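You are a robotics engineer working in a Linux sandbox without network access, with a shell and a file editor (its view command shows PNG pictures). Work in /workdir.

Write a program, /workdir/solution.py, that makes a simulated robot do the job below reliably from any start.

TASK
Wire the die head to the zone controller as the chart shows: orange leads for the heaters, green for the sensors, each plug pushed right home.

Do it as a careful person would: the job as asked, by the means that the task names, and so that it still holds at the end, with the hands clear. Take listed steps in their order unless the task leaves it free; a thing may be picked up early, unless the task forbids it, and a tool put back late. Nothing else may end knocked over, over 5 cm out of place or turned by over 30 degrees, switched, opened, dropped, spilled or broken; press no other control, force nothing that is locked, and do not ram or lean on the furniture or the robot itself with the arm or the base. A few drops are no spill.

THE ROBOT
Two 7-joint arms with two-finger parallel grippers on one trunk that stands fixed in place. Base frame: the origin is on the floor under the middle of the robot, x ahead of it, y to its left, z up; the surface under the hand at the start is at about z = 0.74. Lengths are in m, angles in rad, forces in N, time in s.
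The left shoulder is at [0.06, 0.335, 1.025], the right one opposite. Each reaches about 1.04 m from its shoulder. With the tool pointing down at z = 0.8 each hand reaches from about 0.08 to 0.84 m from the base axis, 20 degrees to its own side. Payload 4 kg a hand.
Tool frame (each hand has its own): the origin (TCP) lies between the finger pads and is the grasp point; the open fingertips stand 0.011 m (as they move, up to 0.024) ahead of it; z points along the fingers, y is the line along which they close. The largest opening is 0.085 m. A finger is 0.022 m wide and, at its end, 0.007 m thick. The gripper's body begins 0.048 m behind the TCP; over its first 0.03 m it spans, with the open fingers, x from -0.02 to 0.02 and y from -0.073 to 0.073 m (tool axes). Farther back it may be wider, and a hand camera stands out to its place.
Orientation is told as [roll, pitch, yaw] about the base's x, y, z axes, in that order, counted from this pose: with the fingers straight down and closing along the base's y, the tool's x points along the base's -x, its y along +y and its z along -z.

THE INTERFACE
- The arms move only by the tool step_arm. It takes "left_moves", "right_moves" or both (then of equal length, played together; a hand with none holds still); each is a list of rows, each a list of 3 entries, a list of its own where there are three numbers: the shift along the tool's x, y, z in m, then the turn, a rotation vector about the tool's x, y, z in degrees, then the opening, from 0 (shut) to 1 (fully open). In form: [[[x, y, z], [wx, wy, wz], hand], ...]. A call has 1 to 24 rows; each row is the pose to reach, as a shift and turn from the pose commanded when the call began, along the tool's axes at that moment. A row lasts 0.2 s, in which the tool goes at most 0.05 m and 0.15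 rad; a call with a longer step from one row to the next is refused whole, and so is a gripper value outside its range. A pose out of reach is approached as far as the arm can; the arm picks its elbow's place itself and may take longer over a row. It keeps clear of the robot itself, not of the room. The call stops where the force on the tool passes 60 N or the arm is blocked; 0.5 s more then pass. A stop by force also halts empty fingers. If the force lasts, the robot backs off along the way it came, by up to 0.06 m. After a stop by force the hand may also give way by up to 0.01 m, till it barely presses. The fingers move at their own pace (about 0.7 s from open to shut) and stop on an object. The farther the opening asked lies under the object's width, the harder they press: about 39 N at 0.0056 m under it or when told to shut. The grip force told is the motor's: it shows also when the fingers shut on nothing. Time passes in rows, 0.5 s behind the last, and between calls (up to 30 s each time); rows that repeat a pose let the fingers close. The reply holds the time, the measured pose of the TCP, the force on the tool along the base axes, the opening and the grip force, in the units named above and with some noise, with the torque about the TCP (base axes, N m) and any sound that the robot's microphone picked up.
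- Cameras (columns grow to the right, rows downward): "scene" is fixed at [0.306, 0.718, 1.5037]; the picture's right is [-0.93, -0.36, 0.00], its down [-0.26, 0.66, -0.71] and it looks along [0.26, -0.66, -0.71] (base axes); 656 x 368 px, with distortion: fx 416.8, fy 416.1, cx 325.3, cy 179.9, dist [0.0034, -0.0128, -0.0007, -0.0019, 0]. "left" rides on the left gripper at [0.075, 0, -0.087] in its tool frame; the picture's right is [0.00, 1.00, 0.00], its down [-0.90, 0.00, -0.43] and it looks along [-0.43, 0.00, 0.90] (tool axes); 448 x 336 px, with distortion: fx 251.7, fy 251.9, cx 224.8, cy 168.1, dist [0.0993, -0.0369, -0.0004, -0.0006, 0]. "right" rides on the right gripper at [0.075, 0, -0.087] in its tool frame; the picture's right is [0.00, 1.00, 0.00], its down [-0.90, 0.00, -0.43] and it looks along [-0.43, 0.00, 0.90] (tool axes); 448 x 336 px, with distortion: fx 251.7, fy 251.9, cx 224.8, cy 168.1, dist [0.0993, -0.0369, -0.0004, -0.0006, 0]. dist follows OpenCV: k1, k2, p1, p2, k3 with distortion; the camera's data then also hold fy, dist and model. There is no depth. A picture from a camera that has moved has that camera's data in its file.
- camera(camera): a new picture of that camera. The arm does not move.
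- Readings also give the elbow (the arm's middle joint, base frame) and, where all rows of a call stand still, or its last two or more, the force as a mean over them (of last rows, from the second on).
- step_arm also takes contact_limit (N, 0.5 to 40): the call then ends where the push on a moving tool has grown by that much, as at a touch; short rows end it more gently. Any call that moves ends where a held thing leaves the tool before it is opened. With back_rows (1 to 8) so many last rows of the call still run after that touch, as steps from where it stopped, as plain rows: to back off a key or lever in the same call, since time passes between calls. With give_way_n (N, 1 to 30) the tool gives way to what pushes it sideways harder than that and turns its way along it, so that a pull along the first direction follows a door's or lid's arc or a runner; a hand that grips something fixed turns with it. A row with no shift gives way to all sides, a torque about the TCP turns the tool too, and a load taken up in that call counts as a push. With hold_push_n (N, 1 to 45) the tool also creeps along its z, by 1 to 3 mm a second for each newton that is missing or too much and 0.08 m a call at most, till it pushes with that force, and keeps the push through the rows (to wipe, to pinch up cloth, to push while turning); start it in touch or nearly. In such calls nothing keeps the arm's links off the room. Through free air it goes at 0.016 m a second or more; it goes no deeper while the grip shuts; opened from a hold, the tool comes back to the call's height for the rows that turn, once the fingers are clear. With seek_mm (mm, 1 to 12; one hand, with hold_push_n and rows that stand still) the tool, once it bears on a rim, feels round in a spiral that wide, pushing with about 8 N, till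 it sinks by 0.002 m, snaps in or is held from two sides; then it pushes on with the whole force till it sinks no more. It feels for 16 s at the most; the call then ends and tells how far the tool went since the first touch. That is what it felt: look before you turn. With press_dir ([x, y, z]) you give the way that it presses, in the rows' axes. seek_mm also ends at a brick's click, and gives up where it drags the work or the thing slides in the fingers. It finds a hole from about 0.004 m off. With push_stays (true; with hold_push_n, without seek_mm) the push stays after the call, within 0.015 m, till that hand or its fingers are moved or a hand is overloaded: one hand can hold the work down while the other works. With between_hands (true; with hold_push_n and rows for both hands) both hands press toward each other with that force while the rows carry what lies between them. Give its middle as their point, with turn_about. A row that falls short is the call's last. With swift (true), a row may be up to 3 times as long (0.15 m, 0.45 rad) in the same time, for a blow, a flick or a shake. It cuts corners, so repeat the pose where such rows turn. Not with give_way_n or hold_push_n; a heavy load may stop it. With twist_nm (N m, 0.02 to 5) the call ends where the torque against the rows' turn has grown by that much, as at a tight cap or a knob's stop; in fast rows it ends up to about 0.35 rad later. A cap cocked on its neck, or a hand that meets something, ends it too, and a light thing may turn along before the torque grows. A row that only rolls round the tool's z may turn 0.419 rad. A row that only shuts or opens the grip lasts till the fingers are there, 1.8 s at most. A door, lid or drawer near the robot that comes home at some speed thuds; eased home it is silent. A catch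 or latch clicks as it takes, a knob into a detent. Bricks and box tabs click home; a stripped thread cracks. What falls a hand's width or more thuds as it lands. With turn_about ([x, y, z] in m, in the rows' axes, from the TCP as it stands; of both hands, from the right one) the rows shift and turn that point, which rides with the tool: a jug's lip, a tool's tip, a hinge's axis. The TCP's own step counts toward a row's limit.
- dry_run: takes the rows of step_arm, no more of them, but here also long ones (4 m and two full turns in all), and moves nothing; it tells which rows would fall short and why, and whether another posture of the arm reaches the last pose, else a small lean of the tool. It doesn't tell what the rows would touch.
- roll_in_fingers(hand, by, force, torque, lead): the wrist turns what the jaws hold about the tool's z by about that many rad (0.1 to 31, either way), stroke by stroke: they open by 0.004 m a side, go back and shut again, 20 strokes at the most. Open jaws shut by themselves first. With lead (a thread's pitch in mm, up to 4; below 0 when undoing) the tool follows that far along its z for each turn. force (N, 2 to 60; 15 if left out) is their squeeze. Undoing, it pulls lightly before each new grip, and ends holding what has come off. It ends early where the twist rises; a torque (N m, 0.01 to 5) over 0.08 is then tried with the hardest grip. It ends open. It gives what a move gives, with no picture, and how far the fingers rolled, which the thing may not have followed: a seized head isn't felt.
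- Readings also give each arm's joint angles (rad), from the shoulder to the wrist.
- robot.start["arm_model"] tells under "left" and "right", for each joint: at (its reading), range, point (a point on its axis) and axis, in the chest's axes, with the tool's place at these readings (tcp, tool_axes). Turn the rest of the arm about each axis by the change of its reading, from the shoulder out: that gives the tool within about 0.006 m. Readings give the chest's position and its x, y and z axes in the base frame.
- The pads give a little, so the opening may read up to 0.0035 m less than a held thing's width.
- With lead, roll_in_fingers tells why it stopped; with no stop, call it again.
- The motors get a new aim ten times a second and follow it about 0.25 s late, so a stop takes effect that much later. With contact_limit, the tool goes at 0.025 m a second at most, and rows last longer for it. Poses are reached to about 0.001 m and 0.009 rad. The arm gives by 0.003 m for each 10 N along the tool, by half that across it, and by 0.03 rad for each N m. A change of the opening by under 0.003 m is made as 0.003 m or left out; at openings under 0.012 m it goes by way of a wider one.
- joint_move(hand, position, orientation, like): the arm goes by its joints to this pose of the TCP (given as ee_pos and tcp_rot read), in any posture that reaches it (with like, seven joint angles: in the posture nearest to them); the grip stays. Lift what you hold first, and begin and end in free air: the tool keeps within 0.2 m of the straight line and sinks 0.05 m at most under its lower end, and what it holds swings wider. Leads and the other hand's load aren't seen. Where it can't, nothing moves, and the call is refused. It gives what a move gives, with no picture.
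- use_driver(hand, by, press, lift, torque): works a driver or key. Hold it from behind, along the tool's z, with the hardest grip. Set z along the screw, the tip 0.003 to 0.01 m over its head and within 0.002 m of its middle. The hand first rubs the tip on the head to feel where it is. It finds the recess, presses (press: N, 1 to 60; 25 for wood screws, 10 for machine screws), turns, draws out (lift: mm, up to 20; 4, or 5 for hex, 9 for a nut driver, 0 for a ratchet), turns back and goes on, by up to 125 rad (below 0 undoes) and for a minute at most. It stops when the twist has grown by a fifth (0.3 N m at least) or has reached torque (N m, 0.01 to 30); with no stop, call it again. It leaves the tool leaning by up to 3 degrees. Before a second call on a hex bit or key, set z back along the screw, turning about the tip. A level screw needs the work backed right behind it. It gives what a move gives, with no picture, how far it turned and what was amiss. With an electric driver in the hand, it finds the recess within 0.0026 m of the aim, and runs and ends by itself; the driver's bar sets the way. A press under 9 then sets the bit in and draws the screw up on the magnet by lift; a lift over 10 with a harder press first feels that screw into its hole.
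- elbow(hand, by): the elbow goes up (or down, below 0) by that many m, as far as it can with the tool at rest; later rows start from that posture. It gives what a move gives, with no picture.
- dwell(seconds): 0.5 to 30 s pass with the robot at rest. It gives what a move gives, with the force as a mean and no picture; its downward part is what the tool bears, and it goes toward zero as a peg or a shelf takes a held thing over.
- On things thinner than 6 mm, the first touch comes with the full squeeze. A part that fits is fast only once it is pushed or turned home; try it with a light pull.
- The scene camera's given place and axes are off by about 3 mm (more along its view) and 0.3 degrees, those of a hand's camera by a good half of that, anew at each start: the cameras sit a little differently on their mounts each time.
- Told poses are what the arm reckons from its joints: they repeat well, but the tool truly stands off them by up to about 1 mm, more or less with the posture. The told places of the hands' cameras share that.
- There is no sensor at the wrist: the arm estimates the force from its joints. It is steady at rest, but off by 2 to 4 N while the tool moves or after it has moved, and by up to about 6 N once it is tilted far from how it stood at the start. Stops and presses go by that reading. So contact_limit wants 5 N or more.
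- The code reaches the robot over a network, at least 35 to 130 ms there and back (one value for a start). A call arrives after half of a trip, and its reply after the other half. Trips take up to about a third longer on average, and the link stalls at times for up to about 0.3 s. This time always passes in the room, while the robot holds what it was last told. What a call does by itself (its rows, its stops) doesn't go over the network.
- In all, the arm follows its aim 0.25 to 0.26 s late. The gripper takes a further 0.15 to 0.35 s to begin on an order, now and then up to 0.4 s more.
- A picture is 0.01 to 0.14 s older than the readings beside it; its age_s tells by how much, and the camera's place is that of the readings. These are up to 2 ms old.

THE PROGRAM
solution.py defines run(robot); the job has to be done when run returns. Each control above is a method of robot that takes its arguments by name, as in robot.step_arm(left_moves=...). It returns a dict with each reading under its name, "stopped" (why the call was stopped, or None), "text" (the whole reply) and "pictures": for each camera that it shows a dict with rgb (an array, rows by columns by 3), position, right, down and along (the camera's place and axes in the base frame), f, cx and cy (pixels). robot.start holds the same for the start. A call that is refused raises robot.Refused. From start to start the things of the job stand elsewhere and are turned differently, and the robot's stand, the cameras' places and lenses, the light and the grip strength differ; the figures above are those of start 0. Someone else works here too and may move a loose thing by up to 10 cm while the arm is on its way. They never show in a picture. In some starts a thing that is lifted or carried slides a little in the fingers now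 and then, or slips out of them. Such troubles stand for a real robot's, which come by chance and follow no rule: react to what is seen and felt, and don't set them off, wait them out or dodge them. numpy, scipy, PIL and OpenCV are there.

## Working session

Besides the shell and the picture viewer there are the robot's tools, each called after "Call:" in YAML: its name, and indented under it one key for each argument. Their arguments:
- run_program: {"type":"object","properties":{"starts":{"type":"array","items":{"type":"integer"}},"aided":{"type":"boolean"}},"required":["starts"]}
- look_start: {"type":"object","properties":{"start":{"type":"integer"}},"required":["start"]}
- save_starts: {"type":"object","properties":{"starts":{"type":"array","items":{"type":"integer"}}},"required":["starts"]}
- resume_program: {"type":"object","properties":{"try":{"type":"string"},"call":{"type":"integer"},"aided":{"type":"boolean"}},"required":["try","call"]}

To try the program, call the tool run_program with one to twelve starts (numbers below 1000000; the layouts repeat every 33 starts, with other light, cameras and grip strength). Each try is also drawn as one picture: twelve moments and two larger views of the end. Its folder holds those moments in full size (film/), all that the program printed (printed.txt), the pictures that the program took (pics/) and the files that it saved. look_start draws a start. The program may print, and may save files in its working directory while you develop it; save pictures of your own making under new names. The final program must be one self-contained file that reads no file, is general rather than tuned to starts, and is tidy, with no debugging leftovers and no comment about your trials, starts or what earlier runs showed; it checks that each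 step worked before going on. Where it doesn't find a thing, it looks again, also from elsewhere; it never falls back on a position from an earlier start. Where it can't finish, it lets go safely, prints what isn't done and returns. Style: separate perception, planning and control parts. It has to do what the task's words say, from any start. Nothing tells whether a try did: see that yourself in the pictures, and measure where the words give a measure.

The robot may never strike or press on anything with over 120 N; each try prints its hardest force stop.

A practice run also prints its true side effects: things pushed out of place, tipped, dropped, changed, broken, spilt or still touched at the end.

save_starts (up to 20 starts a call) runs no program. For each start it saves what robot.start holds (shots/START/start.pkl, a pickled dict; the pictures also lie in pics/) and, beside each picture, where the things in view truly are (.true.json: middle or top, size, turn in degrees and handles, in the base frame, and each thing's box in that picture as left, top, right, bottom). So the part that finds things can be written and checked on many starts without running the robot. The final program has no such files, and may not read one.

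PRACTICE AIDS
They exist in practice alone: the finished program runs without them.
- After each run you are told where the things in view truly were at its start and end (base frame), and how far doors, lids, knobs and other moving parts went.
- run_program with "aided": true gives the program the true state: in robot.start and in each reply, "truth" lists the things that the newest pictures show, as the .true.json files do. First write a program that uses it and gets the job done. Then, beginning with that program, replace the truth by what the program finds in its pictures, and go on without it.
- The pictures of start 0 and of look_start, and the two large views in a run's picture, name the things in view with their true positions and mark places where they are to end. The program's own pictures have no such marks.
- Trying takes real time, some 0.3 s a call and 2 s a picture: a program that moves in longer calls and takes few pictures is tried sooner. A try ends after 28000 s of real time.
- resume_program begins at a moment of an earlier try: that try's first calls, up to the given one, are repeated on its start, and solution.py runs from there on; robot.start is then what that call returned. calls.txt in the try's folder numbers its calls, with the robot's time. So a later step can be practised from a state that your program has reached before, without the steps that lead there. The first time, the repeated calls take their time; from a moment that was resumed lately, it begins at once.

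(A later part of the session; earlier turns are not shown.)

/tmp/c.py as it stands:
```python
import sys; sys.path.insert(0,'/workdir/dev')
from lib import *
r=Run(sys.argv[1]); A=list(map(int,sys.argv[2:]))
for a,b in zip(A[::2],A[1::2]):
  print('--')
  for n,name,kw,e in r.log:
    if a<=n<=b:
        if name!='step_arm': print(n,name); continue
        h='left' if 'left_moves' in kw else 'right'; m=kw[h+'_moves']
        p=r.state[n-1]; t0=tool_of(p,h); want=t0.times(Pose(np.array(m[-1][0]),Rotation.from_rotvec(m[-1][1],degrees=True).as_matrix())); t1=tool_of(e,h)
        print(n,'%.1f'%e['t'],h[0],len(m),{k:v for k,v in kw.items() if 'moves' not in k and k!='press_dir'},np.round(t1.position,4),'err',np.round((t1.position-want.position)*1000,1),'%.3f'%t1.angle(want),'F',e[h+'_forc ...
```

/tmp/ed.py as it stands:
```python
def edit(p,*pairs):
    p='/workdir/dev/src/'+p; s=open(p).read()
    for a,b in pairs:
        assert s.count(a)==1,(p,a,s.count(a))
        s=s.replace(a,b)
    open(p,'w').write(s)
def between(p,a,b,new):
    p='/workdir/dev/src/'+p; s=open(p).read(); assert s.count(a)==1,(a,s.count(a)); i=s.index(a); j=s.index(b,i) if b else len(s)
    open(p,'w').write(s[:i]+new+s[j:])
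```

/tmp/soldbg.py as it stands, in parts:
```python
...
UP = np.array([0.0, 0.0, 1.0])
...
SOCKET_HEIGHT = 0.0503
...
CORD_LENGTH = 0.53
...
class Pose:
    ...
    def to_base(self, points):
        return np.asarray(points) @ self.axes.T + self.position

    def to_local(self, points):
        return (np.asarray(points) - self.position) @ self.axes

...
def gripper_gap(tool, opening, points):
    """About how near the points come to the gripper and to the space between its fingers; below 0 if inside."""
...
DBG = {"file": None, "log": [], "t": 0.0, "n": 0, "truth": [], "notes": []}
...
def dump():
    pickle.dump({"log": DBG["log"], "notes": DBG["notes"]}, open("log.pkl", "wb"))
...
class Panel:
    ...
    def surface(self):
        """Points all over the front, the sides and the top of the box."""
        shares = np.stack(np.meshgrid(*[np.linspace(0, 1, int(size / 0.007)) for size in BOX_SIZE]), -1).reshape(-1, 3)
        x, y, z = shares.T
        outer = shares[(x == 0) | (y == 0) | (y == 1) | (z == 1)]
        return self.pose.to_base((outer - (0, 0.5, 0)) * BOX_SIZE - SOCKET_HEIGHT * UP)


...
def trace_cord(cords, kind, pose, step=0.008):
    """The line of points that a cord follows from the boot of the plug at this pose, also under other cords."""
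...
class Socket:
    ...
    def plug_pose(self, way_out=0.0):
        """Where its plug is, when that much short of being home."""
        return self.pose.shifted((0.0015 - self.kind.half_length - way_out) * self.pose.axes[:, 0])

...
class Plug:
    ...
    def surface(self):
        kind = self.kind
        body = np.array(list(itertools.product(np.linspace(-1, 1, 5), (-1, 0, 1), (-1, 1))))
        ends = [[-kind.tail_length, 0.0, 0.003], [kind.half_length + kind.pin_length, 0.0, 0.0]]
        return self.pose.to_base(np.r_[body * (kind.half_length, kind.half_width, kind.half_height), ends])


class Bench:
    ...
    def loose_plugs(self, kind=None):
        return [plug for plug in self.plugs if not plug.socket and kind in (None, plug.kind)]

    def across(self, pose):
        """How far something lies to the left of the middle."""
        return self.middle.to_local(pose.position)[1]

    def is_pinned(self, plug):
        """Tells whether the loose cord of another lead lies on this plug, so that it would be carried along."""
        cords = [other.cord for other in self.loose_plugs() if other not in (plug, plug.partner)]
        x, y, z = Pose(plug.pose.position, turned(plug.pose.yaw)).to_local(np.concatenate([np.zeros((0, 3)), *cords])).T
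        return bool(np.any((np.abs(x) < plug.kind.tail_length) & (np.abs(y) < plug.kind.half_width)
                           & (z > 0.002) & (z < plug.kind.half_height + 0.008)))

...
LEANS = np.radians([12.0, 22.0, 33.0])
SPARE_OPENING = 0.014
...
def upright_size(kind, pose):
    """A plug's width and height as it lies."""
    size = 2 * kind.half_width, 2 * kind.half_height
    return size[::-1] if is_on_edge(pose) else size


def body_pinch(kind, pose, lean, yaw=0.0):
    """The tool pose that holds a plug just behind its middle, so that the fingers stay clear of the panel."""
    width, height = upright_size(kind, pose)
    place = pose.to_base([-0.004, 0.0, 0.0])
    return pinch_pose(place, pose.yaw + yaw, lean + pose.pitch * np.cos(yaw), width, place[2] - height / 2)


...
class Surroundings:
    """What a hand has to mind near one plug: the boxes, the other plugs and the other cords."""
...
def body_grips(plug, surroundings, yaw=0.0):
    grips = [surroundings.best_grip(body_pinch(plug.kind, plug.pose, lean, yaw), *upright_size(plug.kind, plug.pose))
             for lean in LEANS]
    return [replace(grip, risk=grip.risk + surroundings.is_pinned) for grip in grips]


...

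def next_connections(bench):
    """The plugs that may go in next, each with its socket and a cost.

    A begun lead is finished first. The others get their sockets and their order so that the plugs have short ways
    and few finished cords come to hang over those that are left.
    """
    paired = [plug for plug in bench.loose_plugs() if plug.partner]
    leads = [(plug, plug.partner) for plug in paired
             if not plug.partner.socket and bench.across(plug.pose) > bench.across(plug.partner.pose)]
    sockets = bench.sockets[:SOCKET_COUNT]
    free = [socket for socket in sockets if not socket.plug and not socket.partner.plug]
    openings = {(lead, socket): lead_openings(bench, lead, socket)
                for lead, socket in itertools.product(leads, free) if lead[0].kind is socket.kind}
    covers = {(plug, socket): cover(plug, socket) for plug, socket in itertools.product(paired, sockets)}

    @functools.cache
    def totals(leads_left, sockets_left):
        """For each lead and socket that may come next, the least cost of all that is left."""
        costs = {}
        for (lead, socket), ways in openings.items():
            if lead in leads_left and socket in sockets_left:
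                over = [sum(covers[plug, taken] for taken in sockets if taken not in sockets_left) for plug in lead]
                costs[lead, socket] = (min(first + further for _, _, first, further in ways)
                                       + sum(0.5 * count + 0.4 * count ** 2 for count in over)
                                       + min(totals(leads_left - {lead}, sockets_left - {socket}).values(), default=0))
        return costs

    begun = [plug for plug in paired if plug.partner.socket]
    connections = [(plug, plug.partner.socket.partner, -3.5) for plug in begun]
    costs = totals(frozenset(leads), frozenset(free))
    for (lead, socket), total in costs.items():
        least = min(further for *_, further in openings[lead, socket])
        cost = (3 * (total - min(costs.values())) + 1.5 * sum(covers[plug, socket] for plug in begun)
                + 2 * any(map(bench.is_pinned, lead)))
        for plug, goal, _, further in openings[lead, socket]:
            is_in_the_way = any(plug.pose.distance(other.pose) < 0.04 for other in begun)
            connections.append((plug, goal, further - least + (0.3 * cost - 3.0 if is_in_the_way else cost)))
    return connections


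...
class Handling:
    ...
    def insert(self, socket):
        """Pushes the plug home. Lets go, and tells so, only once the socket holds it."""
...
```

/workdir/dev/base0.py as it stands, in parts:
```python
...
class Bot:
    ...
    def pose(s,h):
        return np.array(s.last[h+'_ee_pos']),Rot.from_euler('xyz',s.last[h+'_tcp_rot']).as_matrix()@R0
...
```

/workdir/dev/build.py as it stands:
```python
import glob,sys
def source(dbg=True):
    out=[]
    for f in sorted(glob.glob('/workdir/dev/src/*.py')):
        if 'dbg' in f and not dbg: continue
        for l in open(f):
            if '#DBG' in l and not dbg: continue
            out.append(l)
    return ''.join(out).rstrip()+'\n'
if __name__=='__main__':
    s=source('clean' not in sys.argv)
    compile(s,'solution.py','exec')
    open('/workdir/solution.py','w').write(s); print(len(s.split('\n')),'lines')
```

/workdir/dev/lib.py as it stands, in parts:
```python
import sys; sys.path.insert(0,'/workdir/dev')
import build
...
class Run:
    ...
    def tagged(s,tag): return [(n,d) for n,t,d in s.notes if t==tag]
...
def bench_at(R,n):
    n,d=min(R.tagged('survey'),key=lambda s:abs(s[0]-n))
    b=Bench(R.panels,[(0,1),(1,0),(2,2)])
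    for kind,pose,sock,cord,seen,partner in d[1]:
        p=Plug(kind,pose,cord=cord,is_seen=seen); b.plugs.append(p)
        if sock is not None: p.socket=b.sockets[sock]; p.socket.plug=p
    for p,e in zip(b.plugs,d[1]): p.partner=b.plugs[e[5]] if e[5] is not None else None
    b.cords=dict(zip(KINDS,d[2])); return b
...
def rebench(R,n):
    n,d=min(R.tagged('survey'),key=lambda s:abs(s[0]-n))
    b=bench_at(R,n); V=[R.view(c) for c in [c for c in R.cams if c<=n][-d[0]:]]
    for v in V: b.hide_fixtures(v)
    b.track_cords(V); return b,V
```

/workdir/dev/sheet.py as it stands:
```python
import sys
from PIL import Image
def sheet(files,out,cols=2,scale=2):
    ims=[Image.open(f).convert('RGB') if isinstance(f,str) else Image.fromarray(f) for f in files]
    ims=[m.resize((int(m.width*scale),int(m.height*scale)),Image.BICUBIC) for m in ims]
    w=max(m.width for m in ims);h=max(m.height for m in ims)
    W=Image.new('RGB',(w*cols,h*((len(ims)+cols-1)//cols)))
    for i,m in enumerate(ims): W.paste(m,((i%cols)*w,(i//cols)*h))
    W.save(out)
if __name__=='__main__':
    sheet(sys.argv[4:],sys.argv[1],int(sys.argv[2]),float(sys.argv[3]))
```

View /workdir/v/a.png

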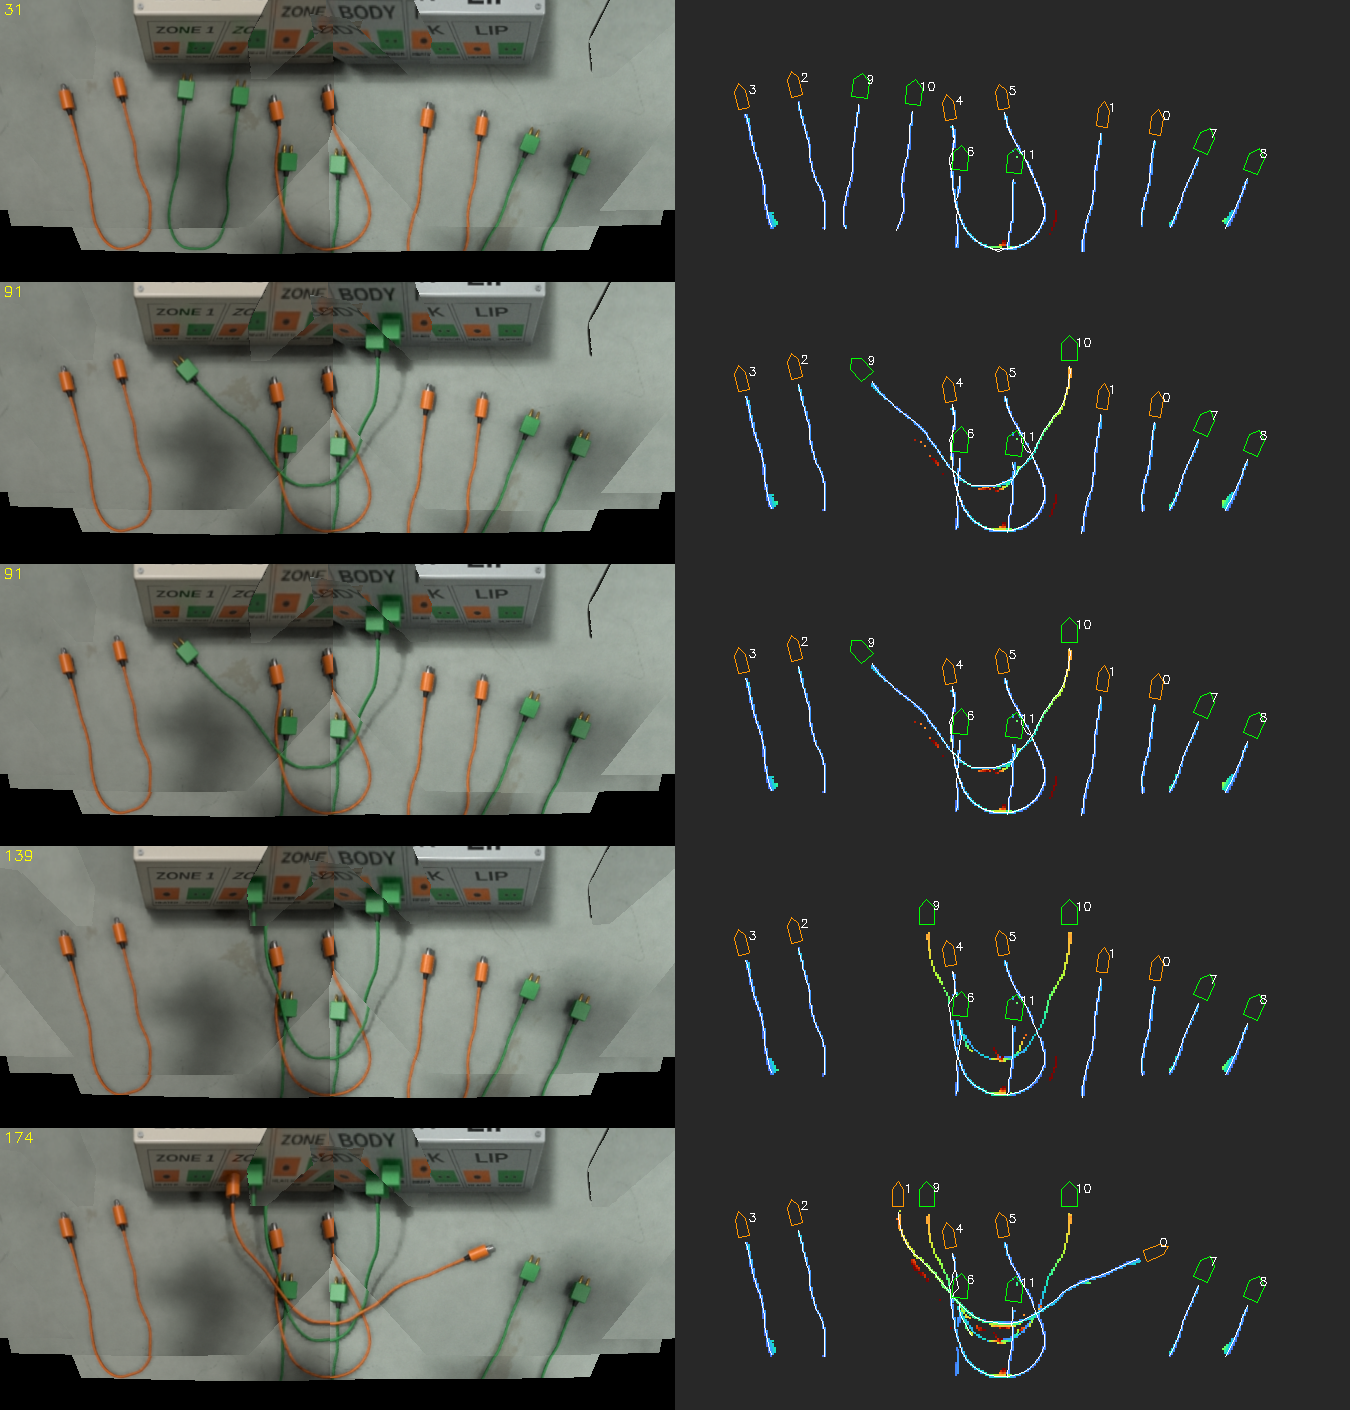

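```bash
cd /workdir; cat > /tmp/arcs.py <<'E'
import sys,glob; sys.path.insert(0,'/workdir/dev')
from lib import *
import soldbg; soldbg.DBG['file']='off'
A=[]
for d in sorted(glob.glob('/workdir/runs/01[25]_start*')):
    R=Run(d.split('/')[-1]); done=set()
    for n,_ in R.tagged('survey'):
        b=bench_at(R,n)
        for k,s in enumerate(b.sockets[:6]):
            if s.plug and s.partner.plug and k not in done:
                done.add(k)
                if len(done)<=3:
                    for e in (s,s.partner): A.append((k,len(done),b.middle.to_local(trace_cord(b.cords,s.kind,e.plug_pose()))[:36]))
pickle.dump(A,open('/tmp/arcs.pkl','wb'))
E
python3 /tmp/arcs.py; cat > /tmp/arcs2.py <<'E'
import sys; sys.path.insert(0,'/workdir/dev')
from lib import *
A=pickle.load(open('/tmp/arcs.pkl','rb')); b=bench_at(Run('015_start16'),31)
ims=[]
for k in range(6):
    im=np.full((260,560,3),30,np.uint8); px=lambda p:np.c_[(0.32-p[:,1])/0.00115,(0.0-p[:,0])/0.00115].astype(np.int32)
    for x in np.arange(0,0.3,0.05): cv2.line(im,(0,int(x/0.00115)),(560,int(x/0.00115)),(60,60,60))
    for kk,o,t in A:
        if kk==k:
            q=px(t); col=cv2.applyColorMap((np.clip((t[:,2]+0.05)/0.06,0,1)*225+30).astype(np.uint8)[:,None],cv2.COLORMAP_TURBO)[:,0,::-1]
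            for i in range(len(q)-1): cv2.line(im,tuple(q[i]),tuple(q[i+1]),col[i].tolist(),1)
    socket=b.sockets[k]
    if hasattr(sys.modules['soldbg'],'hanging_cord'): arc=hanging_cord(socket)
    else:
        first, second = (end.plug_pose().to_base([-end.kind.tail_length, 0.0, 0.0]) for end in (socket, socket.partner))
        half_span = (first - second) / 2
        bulge = np.sqrt(max(0.0, 2 * (0.96 * CORD_LENGTH / np.pi) ** 2 - half_span @ half_span))
        angles = np.linspace(0, np.pi, 60)[:, None]
        arc = second + (1 + np.cos(angles)) * half_span - np.sin(angles) * bulge * socket.pose.axes[:, 0]
    cv2.polylines(im,[px(b.middle.to_local(arc))],False,(255,255,255),2); cv2.putText(im,str(k),(3,14),0,.5,(255,255,0)); ims.append(im)
Image.fromarray(np.vstack([np.hstack(ims[i:i+2]) for i in (0,2,4)])).save('/workdir/v/a.png')
E
python3 /tmp/arcs2.py
```

```text
(no output)
```

View /workdir/v/a.png

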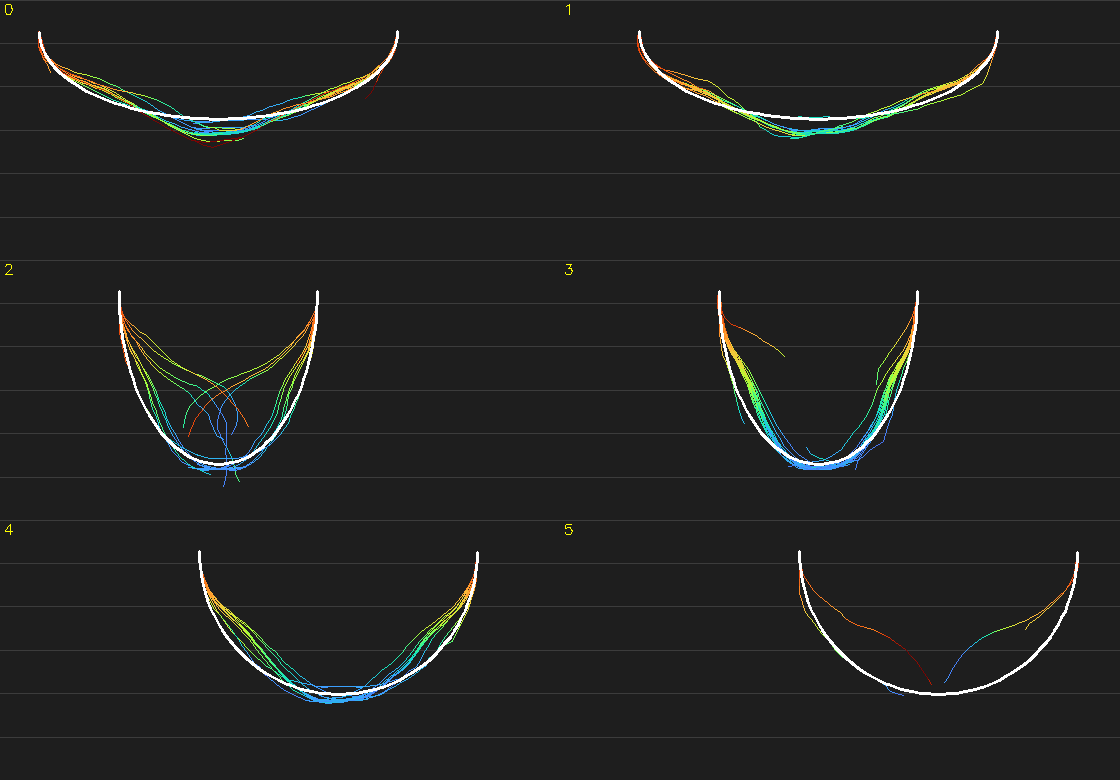

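```bash
cd /workdir; cat > /tmp/ord.py <<'E'
import sys; sys.path.insert(0,'/workdir/dev')
from lib import *
import soldbg; soldbg.DBG['file']='off'
for a in sys.argv[1:]:
    if '_' in a: R=Run(a); continue
    b=bench_at(R,int(a)); C=sorted(next_connections(b),key=lambda c:c[2]); seen=set(); out=[]
    for p,s,c in C:
        if p not in seen: seen.add(p); out.append('%d>%d:%.1f'%(b.plugs.index(p),b.sockets.index(s),c))
    print(R.dir[-11:],a,'pinned',[b.plugs.index(p) for p in b.loose_plugs() if b.is_pinned(p)],' '.join(out))
    print('   risks',{b.plugs.index(p):round(min(g.risk for g in body_grips(p,Surroundings(b,p))),2) for p in b.loose_plugs()})
E
python3 /tmp/ord.py 015_start16 31 139 211 | sed 's/np.float64//g'; cat > /tmp/p6.py <<'E'
import sys; sys.path.insert(0,'/tmp')
from ed import *
between('60_plan.py','def cover(plug, socket):','def next_connections','''def hanging_cord(socket):
    """The line along which the cord will hang from this socket to its partner, and down to the table in between."""
    first, second = (end.plug_pose().to_base([-end.kind.tail_length, 0.0, 0.0]) for end in (socket, socket.partner))
    half_span, along = (first - second) / 2, np.sin(np.linspace(-np.pi / 2, np.pi / 2, 61))[:, None]
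    bulge = np.sqrt(max(0.0, (0.444 * CORD_LENGTH) ** 2 - half_span @ half_span)) * socket.pose.axes[:, 0]
    return second + (1 + along) * half_span - (1 - along ** 2) ** 0.85 * (bulge + 0.9 * SOCKET_HEIGHT * UP)


def cover(plug, socket):
    """About 1 where the cord of this socket will hang in the way of a hand at the plug; more where it hangs low."""
    cord = hanging_cord(socket)
    nearness = np.clip((0.05 - np.linalg.norm((cord - plug.pose.position)[:, :2], axis=1)) / 0.025, 0.0, 1.0)
    return np.max(nearness * (0.7 + 0.7 * (socket.pose.position[2] - cord[:, 2]) / SOCKET_HEIGHT))


''')
E
python3 /tmp/p6.py; python3 /tmp/ord.py 015_start16 31 139 211 | sed 's/np.float64//g'
```

```text
015_start16 31 pinned [] 10>7:0.0 6>1:0.3 11>11:0.4 5>6:1.6 4>2:1.6 1>2:2.2 9>1:2.9 0>10:3.0 2>2:6.3 7>11:7.1 3>2:10.3 8>11:11.0
   risks {0: (0.0), 1: (0.0), 2: (0.0), 3: (0.0), 4: (0.0), 5: (0.0), 6: (1.6), 7: (0.0), 8: (0.0), 9: (0.0), 10: (0.0), 11: (1.6)}
015_start16 139 pinned [6] 1>2:0.8 6>1:2.0 11>9:2.2 5>6:2.7 4>2:2.7 2>2:4.7 0>6:5.2 7>11:7.1 3>2:8.7 8>11:11.0
   risks {0: (0.0), 1: (0.0), 2: (0.0), 3: (0.0), 4: (0.22), 5: (0.0), 6: (2.6), 7: (0.0), 8: (0.0), 11: (1.75)}
015_start16 211 pinned [] 6>1:0.0 11>9:0.2 7>11:7.5 5>10:8.0 4>4:8.0 2>0:8.2 8>11:11.4 3>0:12.1
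   risks {2: (0.0), 3: (0.0), 4: (0.22), 5: (0.05), 6: (1.47), 7: (0.0), 8: (0.0), 11: (2.0)}
015_start16 31 pinned [] 6>3:0.0 11>7:0.2 10>7:1.7 0>10:1.7 1>4:1.8 5>6:1.8 4>2:1.9 2>2:5.8 9>3:6.2 7>11:8.4 3>2:9.8 8>11:12.2
   risks {0: (0.0), 1: (0.0), 2: (0.0), 3: (0.0), 4: (0.0), 5: (0.0), 6: (1.6), 7: (0.0), 8: (0.0), 9: (0.0), 10: (0.0), 11: (1.6)}
015_start16 139 pinned [6] 1>2:1.9 6>1:2.0 11>9:2.2 5>6:4.0 4>2:4.0 0>10:5.5 2>2:5.7 7>11:9.1 3>2:9.8 8>11:13.0
   risks {0: (0.0), 1: (0.0), 2: (0.0), 3: (0.0), 4: (0.22), 5: (0.0), 6: (2.6), 7: (0.0), 8: (0.0), 11: (1.75)}
015_start16 211 pinned [] 6>1:0.0 11>9:0.2 5>10:8.4 4>4:8.5 7>11:9.6 8>11:13.5 2>4:14.7 3>4:18.7
   risks {2: (0.0), 3: (0.0), 4: (0.22), 5: (0.05), 6: (1.47), 7: (0.0), 8: (0.0), 11: (2.0)}
```

```bash
cd /workdir; python3 /tmp/c.py 015_start16 221 227 274 280 394 401 979 988 | cut -c1-200;  python3 /tmp/mos.py 015_start16 211,267,387,539,972 0.0016
```

```text
--
221 camera
222 319.7 l 2 {} [0.4988 0.1348 0.771 ] err [ 0.1 -0.  -0.3] 0.008 F [0.9, 0.2, 6.2] w 0.0267   
223 321.4 l 2 {'contact_limit': 8.0} [0.5019 0.1197 0.772 ] err [4.8 9.8 0.7] 0.012 F [0.4, 1.5, 6.6] w 0.0273  stopped in row 2 (left hand): the force on the too 
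224 322.2 l 2 {'contact_limit': 8.0} [0.5024 0.1172 0.775 ] err [5.3 7.3 3.7] 0.028 F [0.4, -0.8, 1.5] w 0.0257  stopped in row 1 (left hand): the force on the too [0.171, 0.77, -0.511, 1.913, -2.112,
225 323.4 l 2 {'contact_limit': 8.0} [0.5022 0.1153 0.7754] err [5.1 5.4 4.1] 0.021 F [1.2, 0.2, 1.3] w 0.0257  stopped in row 2 (left hand): the force on the too [0.168, 0.777, -0.527, 1.895, -2.136,
226 324.7 l 4 {'contact_limit': 9.0} [0.5015 0.1172 0.776 ] err [ 1.1 -7.9  9.2] 0.021 F [0.5, 0.7, 2.7] w 0.0257  stopped in row 4 (left hand): the force on the too [0.162, 0.766, -0.517, 1.918, -2.1
227 325.7 l 1 {} [0.502  0.1165 0.7753] err [ 0.5 -0.7 -0.7] 0.002 F [0.4, -0.5, -0.1] w 0.0381   
--
274 409.2 l 1 {} [0.4626 0.0448 0.7649] err [-0.1  0.1  0.1] 0.002 F [1.0, -0.9, 0.2] w 0.0028   
275 410.1 l 2 {} [0.4619 0.0452 0.7685] err [-0.2  0.1 -0.8] 0.005 F [0.3, -1.4, -0.3] w 0.0028   
276 413.2 l 8 {'contact_limit': 8.0} [0.4271 0.0128 0.7747] err [79.5 64.8 -6.6] 0.391 F [4.5, -0.5, -0.1] w 0.0028  stopped in row 3 (left hand): the force on the too [0.367, 0.848, -0.602, 1.731, -2
277 414.5 l 6 {'contact_limit': 8.0} [0.4259 0.0095 0.7765] err [78.3 61.5 -4.8] 0.356 F [3.9, 0.4, -0.5] w 0.0028  stopped in row 1 (left hand): the force on the too [0.389, 0.838, -0.585, 1.733, -2.
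278 415.8 l 5 {'contact_limit': 8.0} [0.4258 0.0086 0.7775] err [78.2 60.6 -3.8] 0.322 F [3.5, 0.5, 0.4] w 0.0028  stopped in row 1 (left hand): the force on the too [0.412, 0.831, -0.565, 1.733, -2.4
279 417.8 l 7 {'contact_limit': 9.0} [0.4422 0.0255 0.7647] err [-1.8 -1.3 -0.1] 0.006 F [-1.3, -1.8, 0.6] w 0.0028   
280 418.9 l 1 {} [0.4422 0.0256 0.7647] err [0.  0.1 0. ] 0.000 F [-1.2, -1.5, 0.3] w 0.0149   
--
394 587.4 l 1 {} [0.4437 0.0228 0.767 ] err [0. 0. 0.] 0.000 F [0.6, -1.0, 5.2] w 0.0028   
395 588.4 l 2 {} [0.4429 0.0253 0.7676] err [ 0.6  1.  -1.7] 0.006 F [2.7, -2.3, 2.2] w 0.0028   
396 589.3 l 2 {'contact_limit': 8.0} [0.4418 0.0246 0.769 ] err [-0.5  0.3 -0.3] 0.005 F [3.7, -1.7, 1.8] w 0.0028   
397 591.6 l 6 {'contact_limit': 8.0} [0.427  0.0021 0.774 ] err [58.2 59.8 -7.3] 0.415 F [4.0, -1.3, 1.1] w 0.0028  stopped in row 2 (left hand): the force on the too [0.375, 0.873, -0.639, 1.702, -2.
398 592.9 l 5 {'contact_limit': 8.0} [ 0.4266 -0.0004  0.7748] err [57.8 57.3 -6.5] 0.377 F [4.0, -0.7, 0.6] w 0.0028  stopped in row 1 (left hand): the force on the too [0.4, 0.866, -0.62, 1.7, -2.36
399 594.1 l 5 {'contact_limit': 8.0} [ 0.4261 -0.0015  0.7762] err [57.3 56.2 -5.1] 0.336 F [3.0, 0.9, 0.4] w 0.0028  stopped in row 1 (left hand): the force on the too [0.417, 0.86, -0.604, 1.696, -2
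400 595.7 l 5 {'contact_limit': 9.0} [0.4318 0.0076 0.7675] err [-2.4 -3.8  2.7] 0.010 F [-0.8, -2.5, 5.3] w 0.0028   
401 596.4 l 1 {} [0.4318 0.0076 0.7675] err [0. 0. 0.] 0.000 F [-0.8, -2.6, 5.2] w 0.0028   
--
979 1522.5 l 1 {} [0.5385 0.0562 0.7643] err [0. 0. 0.] 0.000 F [-0.2, -1.0, 1.3] w 0.0031   
980 1523.4 l 2 {} [0.5375 0.0571 0.7696] err [-0.5  0.5  0.3] 0.003 F [-0.1, -0.8, -1.1] w 0.0031   
981 1526.4 l 10 {'contact_limit': 8.0} [0.5001 0.0316 0.7729] err [129.1  85.1  -8.4] 0.225 F [2.3, 1.2, -0.3] w 0.0031  stopped in row 3 (left hand): the force on the too [0.178, 0.997, -0.81, 1.553,
982 1527.8 l 8 {'contact_limit': 8.0} [0.4953 0.0292 0.773 ] err [124.3  82.7  -8.3] 0.211 F [3.4, 2.1, 0.1] w 0.0031  stopped in row 1 (left hand): the force on the too [0.192, 0.993, -0.803, 1.557, 
983 1529.2 l 7 {'contact_limit': 8.0} [0.4934 0.0285 0.7736] err [122.4  82.   -7.7] 0.209 F [3.7, 2.7, -0.2] w 0.0031  stopped in row 1 (left hand): the force on the too [0.194, 0.99, -0.801, 1.56, -
984 1531.2 l 7 {'contact_limit': 9.0} [0.5144 0.0399 0.7644] err [-1.3 -2.6 -0.4] 0.008 F [0.3, -1.0, -0.2] w 0.0031   
985 1532.4 l 1 {} [0.5137 0.04   0.7636] err [-0.7  0.1 -0.8] 0.002 F [1.0, -0.6, -0.2] w 0.0152   
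986 1534.3 l 7 {} [0.4986 0.0408 0.8774] err [12.5  1.8 -6.1] 0.020 F [24.9, -6.9, -16.8] w 0.0149   [0.119, 0.833, -0.906, 1.503, -2.381, -1.141, -1.515]
987 1535.2 l 1 {} [0.4985 0.0407 0.8775] err [-0.1 -0.1  0.1] 0.002 F [24.5, -6.7, -16.4] w 0.0149   
988 1537.0 l 6 {} [0.4648 0.1909 1.0411] err [-8.5 -0.2  5.8] 0.020 F [0.2, -1.5, 0.5] w 0.0152 pop  [-0.443, 0.579, -1.293, 1.518, -2.574, -1.442, -0.853]
```

View /workdir/v/a.png

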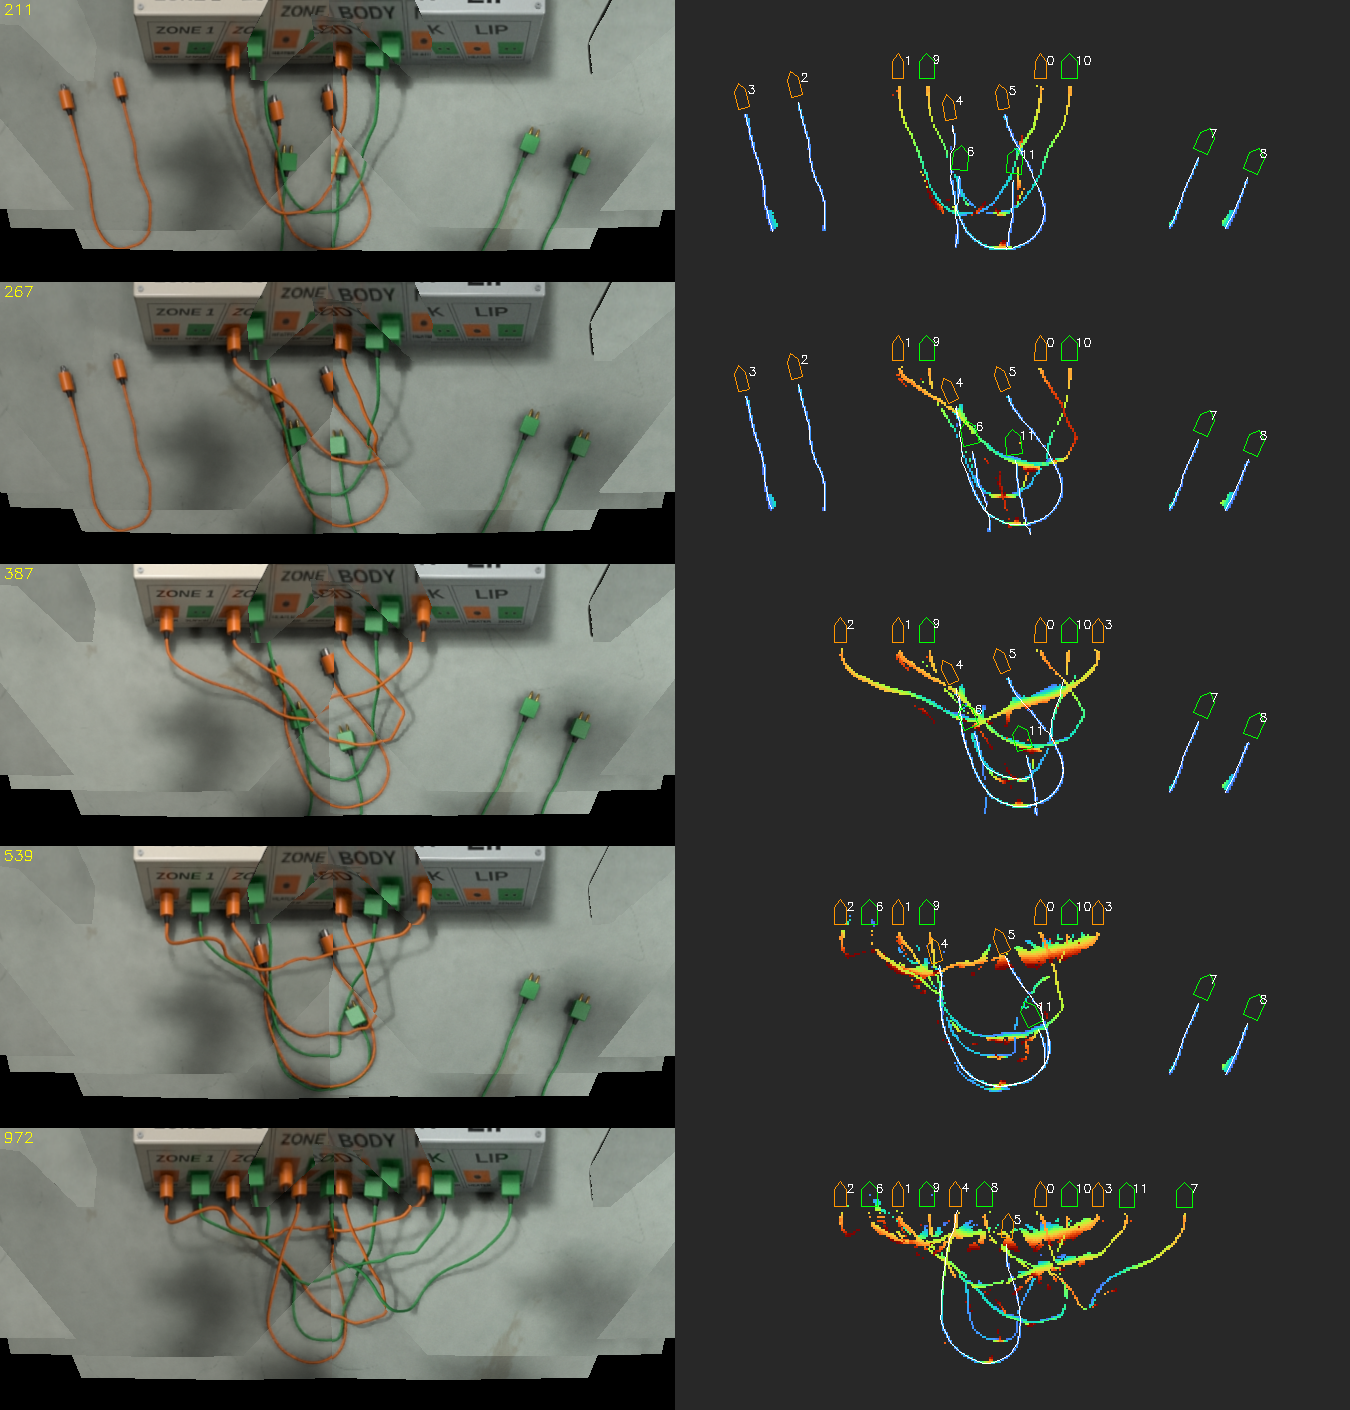

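```bash
cd /workdir; cat > /tmp/cov.py <<'E'
import sys,glob,re; sys.path.insert(0,'/workdir/dev')
from lib import *
import soldbg; soldbg.DBG['file']='off'
rows=[]
for d in sorted(glob.glob('/workdir/runs/01[125]_start*')):
    R=Run(d.split('/')[-1]); S=R.tagged('survey'); M=R.tagged('move'); first={}
    fails=[int(m) for m in re.findall(r'#(\d+)\] FAILED',open(d+'/dbg.txt').read())]
    for (n0,a),(n1,_) in zip(S,S[1:]+[(10**6,0)]):
        m=[x for n,x in M if n0<=n<n1]
        if not m: continue
        i=m[0][0]
        if i not in first:
            b=bench_at(R,n0); p=b.plugs[i]
            c=[cover(p,s) for s in b.sockets[:6] if s.plug and s.partner.plug]
            first[i]=[d[-11:].strip('/s').replace('start',''),i,p.kind.name[0],b.middle.to_local(p.pose.position)[:2].round(2),sum(c),0,0]
        first[i][5]+=1; first[i][6]+=any(n0<=f<n1 for f in fails)
    rows+=first.values()
for a,b in((0,.01),(.01,.4),(.4,.8),(.8,1.2),(1.2,1.7),(1.7,2.2),(2.2,9)):
    r=[x for x in rows if a<=x[4]<b]
    print(a,b,len(r),'moves %.2f fails %.2f'%(np.mean([x[5] for x in r]),np.mean([x[6] for x in r])),' '.join('%s/%d%s(%.0f,%.0f):%d/%d'%(x[0],x[1],x[2],x[3][0]*100,x[3][1]*100,x[5],x[6]) for x in r if a>=0.8 or x[6]))
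E
python3 /tmp/cov.py
```

```text
0 0.01 230 moves 1.17 fails 0.03 011_2/11s(-4,-36):3/1 011_4/10s(-2,-41):2/1 011_7/2h(-11,12):4/2 012_7/2h(-13,12):4/1 015_17/10s(-11,-11):3/1 015_39/9s(-12,16):4/1
0.01 0.4 13 moves 1.46 fails 0.08 011_6/8s(-14,6):5/1
0.4 0.8 16 moves 2.00 fails 0.56 011_13/11s(-5,-4):7/5 015_12/9s(-4,17):2/1 015_39/0h(-5,11):2/1 015_40/8s(-11,-4):5/2
0.8 1.2 26 moves 2.23 fails 0.73 011_13/8s(-9,17):1/0 011_4/9s(-9,-2):1/0 011_4/7s(-9,17):1/0 011_7/9s(-17,15):11/8 012_14/2h(-12,13):1/0 012_14/6s(-13,-21):2/0 012_14/10s(-8,26):2/0 012_18/1h(-5,13):2/0 012_3/10s(-5,-11):5/4 012_5/0h(-5,12):2/1 012_8/8s(-7,26):2/0 012_9/9s(-8,25):2/0 015_0/1h(-8,11):1/0 015_0/8s(-5,26):2/0 015_1/2h(-8,-19):1/0 015_10/9s(-6,25):1/0 015_11/11s(-7,-2):1/0 015_12/3h(-11,12):5/0 015_12/11s(-5,25):1/0 015_15/3h(-8,11):1/0 015_15/9s(-11,17):1/0 015_16/6s(-16,8):5/2 015_16/5h(-6,1):1/1 015_17/0h(-5,13):4/3 015_40/3h(-14,-20):1/0 015_52/11s(-14,7):1/0
1.2 1.7 9 moves 3.00 fails 0.89 011_2/5h(-8,13):2/0 012_8/11s(-15,0):1/0 012_9/10s(-15,0):1/0 012_9/6s(-17,8):1/0 015_10/7s(-16,-14):2/0 015_16/11s(-16,-0):14/8 015_16/4h(-7,13):2/0 015_35/4h(-8,13):2/0 015_52/8s(-15,-1):2/0
1.7 2.2 4 moves 3.00 fails 0.75 015_1/6s(-18,0):1/0 015_1/8s(-18,7):1/0 015_11/6s(-10,20):2/0 015_11/8s(-10,17):8/3
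2.2 9 1 moves 16.00 fails 16.00 012_7/9s(-17,-5):16/16
```

```bash
cd /workdir; cat > /tmp/p7.py <<'E'
import sys; sys.path.insert(0,'/tmp')
from ed import *
edit('60_plan.py',('''def next_connections(bench):
''','''def hindrance(plug, lead):
    """From 0 to 1, how much another lead that lies on the table is in the way of a hand at this plug."""
    points = np.concatenate([part for other in lead for part in (other.cord, other.surface())])
    opening = upright_size(plug.kind, plug.pose)[0] + SPARE_OPENING
    return np.clip((0.004 - gripper_gap(body_pinch(plug.kind, plug.pose, LEANS[0]), opening, points)) / 0.006, 0.0, 1.0)


def next_connections(bench):
'''),('''    A begun lead is finished first. The others get their sockets and their order so that the plugs have short ways
    and few finished cords come to hang over those that are left.
''','''    A begun lead is finished first. The others get their sockets and their order so that the plugs have short ways,
    a lead that is in the way of another goes before it, and few finished cords come to hang over those that are left.
'''),('''itertools.product(paired, sockets)}

''','''itertools.product(paired, sockets)}
    hindrances = {(lead, other): sum(hindrance(plug, other) for plug in lead)
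                  for lead, other in itertools.permutations(leads, 2)}

'''),('''                                       + sum(0.5 * count + 0.4 * count ** 2 for count in over)
''','''                                       + sum(0.5 * count + 0.4 * count ** 2 for count in over)
                                       + 1.5 * sum(hindrances[lead, other] for other in leads_left - {lead})
'''),('''        cost = (3 * (total - min(costs.values())) + 1.5 * sum(covers[plug, socket] for plug in begun)
                + 2 * any(map(bench.is_pinned, lead)))
''','''        cost = 3 * (total - min(costs.values())) + 1.5 * sum(covers[plug, socket] for plug in begun)
'''))
E
python3 /tmp/p7.py; cat > /tmp/ord2.py <<'E'
import sys; sys.path.insert(0,'/workdir/dev')
from lib import *
import soldbg; soldbg.DBG['file']='off'
runs='015_start0 015_start1 015_start35 012_start3 011_start4 012_start5 015_start39 015_start40 012_start8 012_start9 015_start10 015_start11 015_start12 011_start13 012_start14 015_start15 015_start16 015_start17 012_start18 015_start52'.split()
for k,r in enumerate(runs):
    R=Run(r); b=bench_at(R,0) if r[:3]=='015' else rebench(R,0)[0]; out=[]
    while b.loose_plugs():
        p,s,c=min(next_connections(b),key=lambda c:c[2]); q=p.partner
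        cs=[sum(cover(e,t) for t in b.sockets[:6] if t.plug) for e in (p,q)]
        h=[sum(hindrance(e,[o]) for o in b.loose_plugs() if o not in (p,q)) for e in (p,q)]
        out.append('%s%+.0f>%d'%(p.kind.name[0],b.across(p.pose)*100,b.sockets.index(s))+('(%.1f,%.1f)'%tuple(cs) if max(cs)>0.2 else '')+('[%.1f]'%sum(h) if sum(h)>0.1 else ''))
        for e,t in ((p,s),(q,s.partner)): e.socket=t; t.plug=e
    print(k,' '.join(out),flush=True)
E
python3 /tmp/ord2.py
```

```text
0 s-12>7 h+11>0(0.9,0.0) h-17>4 s-31>5 s+26>1(0.9,0.4) h+37>2
1 s+7>3 s+25>1(0.0,0.4) h-1>8 h+37>2 h-19>4(0.8,0.0) s-37>11
2 s-11>7 s+26>1 h+4>8(0.0,1.3) h-17>4(0.7,0.0) h+37>2 s-33>5
3 s+24>1 s-2>3 h+35>2 h+3>8(0.0,0.8) h-23>10(0.0,0.3) s-34>5
4 h+12>2 h-9>4[0.2] s-2>3(0.9,0.0) s+25>1(0.0,1.3) h+39>0 s-36>11
5 s-9>7 s+25>1(0.0,0.5) h+12>0(0.8,0.0) h+36>2 h-23>10 s-30>5
6 s+6>3[1.0] s+24>1(0.0,0.4) h+11>0(0.7,0.0) h+34>2 h-23>10 s-35>11
7 h+12>4[0.1] s-12>7 s+25>1(0.0,0.4) h+38>0 h-19>6(1.1,0.0) s-33>11
8 s-9>7 h-24>10 s+26>1(0.0,0.4) h+4>8(0.4,1.2) h+36>2 s-32>11
9 s-2>7 h+12>8(1.0,0.0)[0.2] h-17>4 s-33>5 s+25>1(1.0,0.6) h+36>2
10 s-4>3 h+2>8(0.0,1.0) h-21>4 s-30>11 s+25>1(0.9,0.6) h+33>2
11 h+11>2 s-2>3(0.9,0.0) h-23>10 s-35>11 s+25>1(0.0,1.0) h+23>8(0.8,0.0)
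12 s-12>7 h+4>8(0.0,1.0) h-23>10 s-31>5 s+25>1(0.9,0.6) h+33>2
13 h+3>6 h-18>4 s-2>3(0.8,0.0) s+25>1(0.0,1.2) h+35>0 s-35>11
14 s-1>3 h+4>6(0.0,1.0) h-17>4 s-29>11(0.0,1.0) s+26>1(0.0,1.1) h+35>0
15 s-11>7 h+2>6(0.0,0.9) h-16>4 s-33>11 s+26>1(0.0,1.0) h+32>0
16 h+2>6 s-0>11(1.1,0.0) h-23>10(1.0,0.0) s+16>9(0.8,0.0) h+35>0 s-31>7
17 s-2>3 s+26>1(0.0,0.3) h+4>8(0.0,0.8) h+31>6 h-21>4(0.6,0.0) s-23>5(0.3,0.0)
18 s-10>7 s+17>9 h+37>2 h+4>8(0.0,0.8) s-31>5 h-18>4(0.2,0.6)
19 h+7>2 s-1>7(1.1,0.0) h-19>4 s+26>1(0.0,1.0) h+38>0 s-33>11
```

```bash
cd /workdir; wc -l dev/src/*; ls runs | tail -20
```

```text
   201 dev/src/00_head.py
    43 dev/src/01_dbg.py
    81 dev/src/10_view.py
   122 dev/src/20_panels.py
    68 dev/src/25_chart.py
   264 dev/src/30_plugs.py
    64 dev/src/40_cords.py
   154 dev/src/50_bench.py
   370 dev/src/60_plan.py
   151 dev/src/70_arms.py
   238 dev/src/75_handle.py
   166 dev/src/80_job.py
  1922 total
012_start19
012_start3
012_start5
012_start7
012_start8
012_start9
013_start7
014_start7
015_start0
015_start1
015_start10
015_start11
015_start12
015_start15
015_start16
015_start17
015_start35
015_start39
015_start40
015_start52
```

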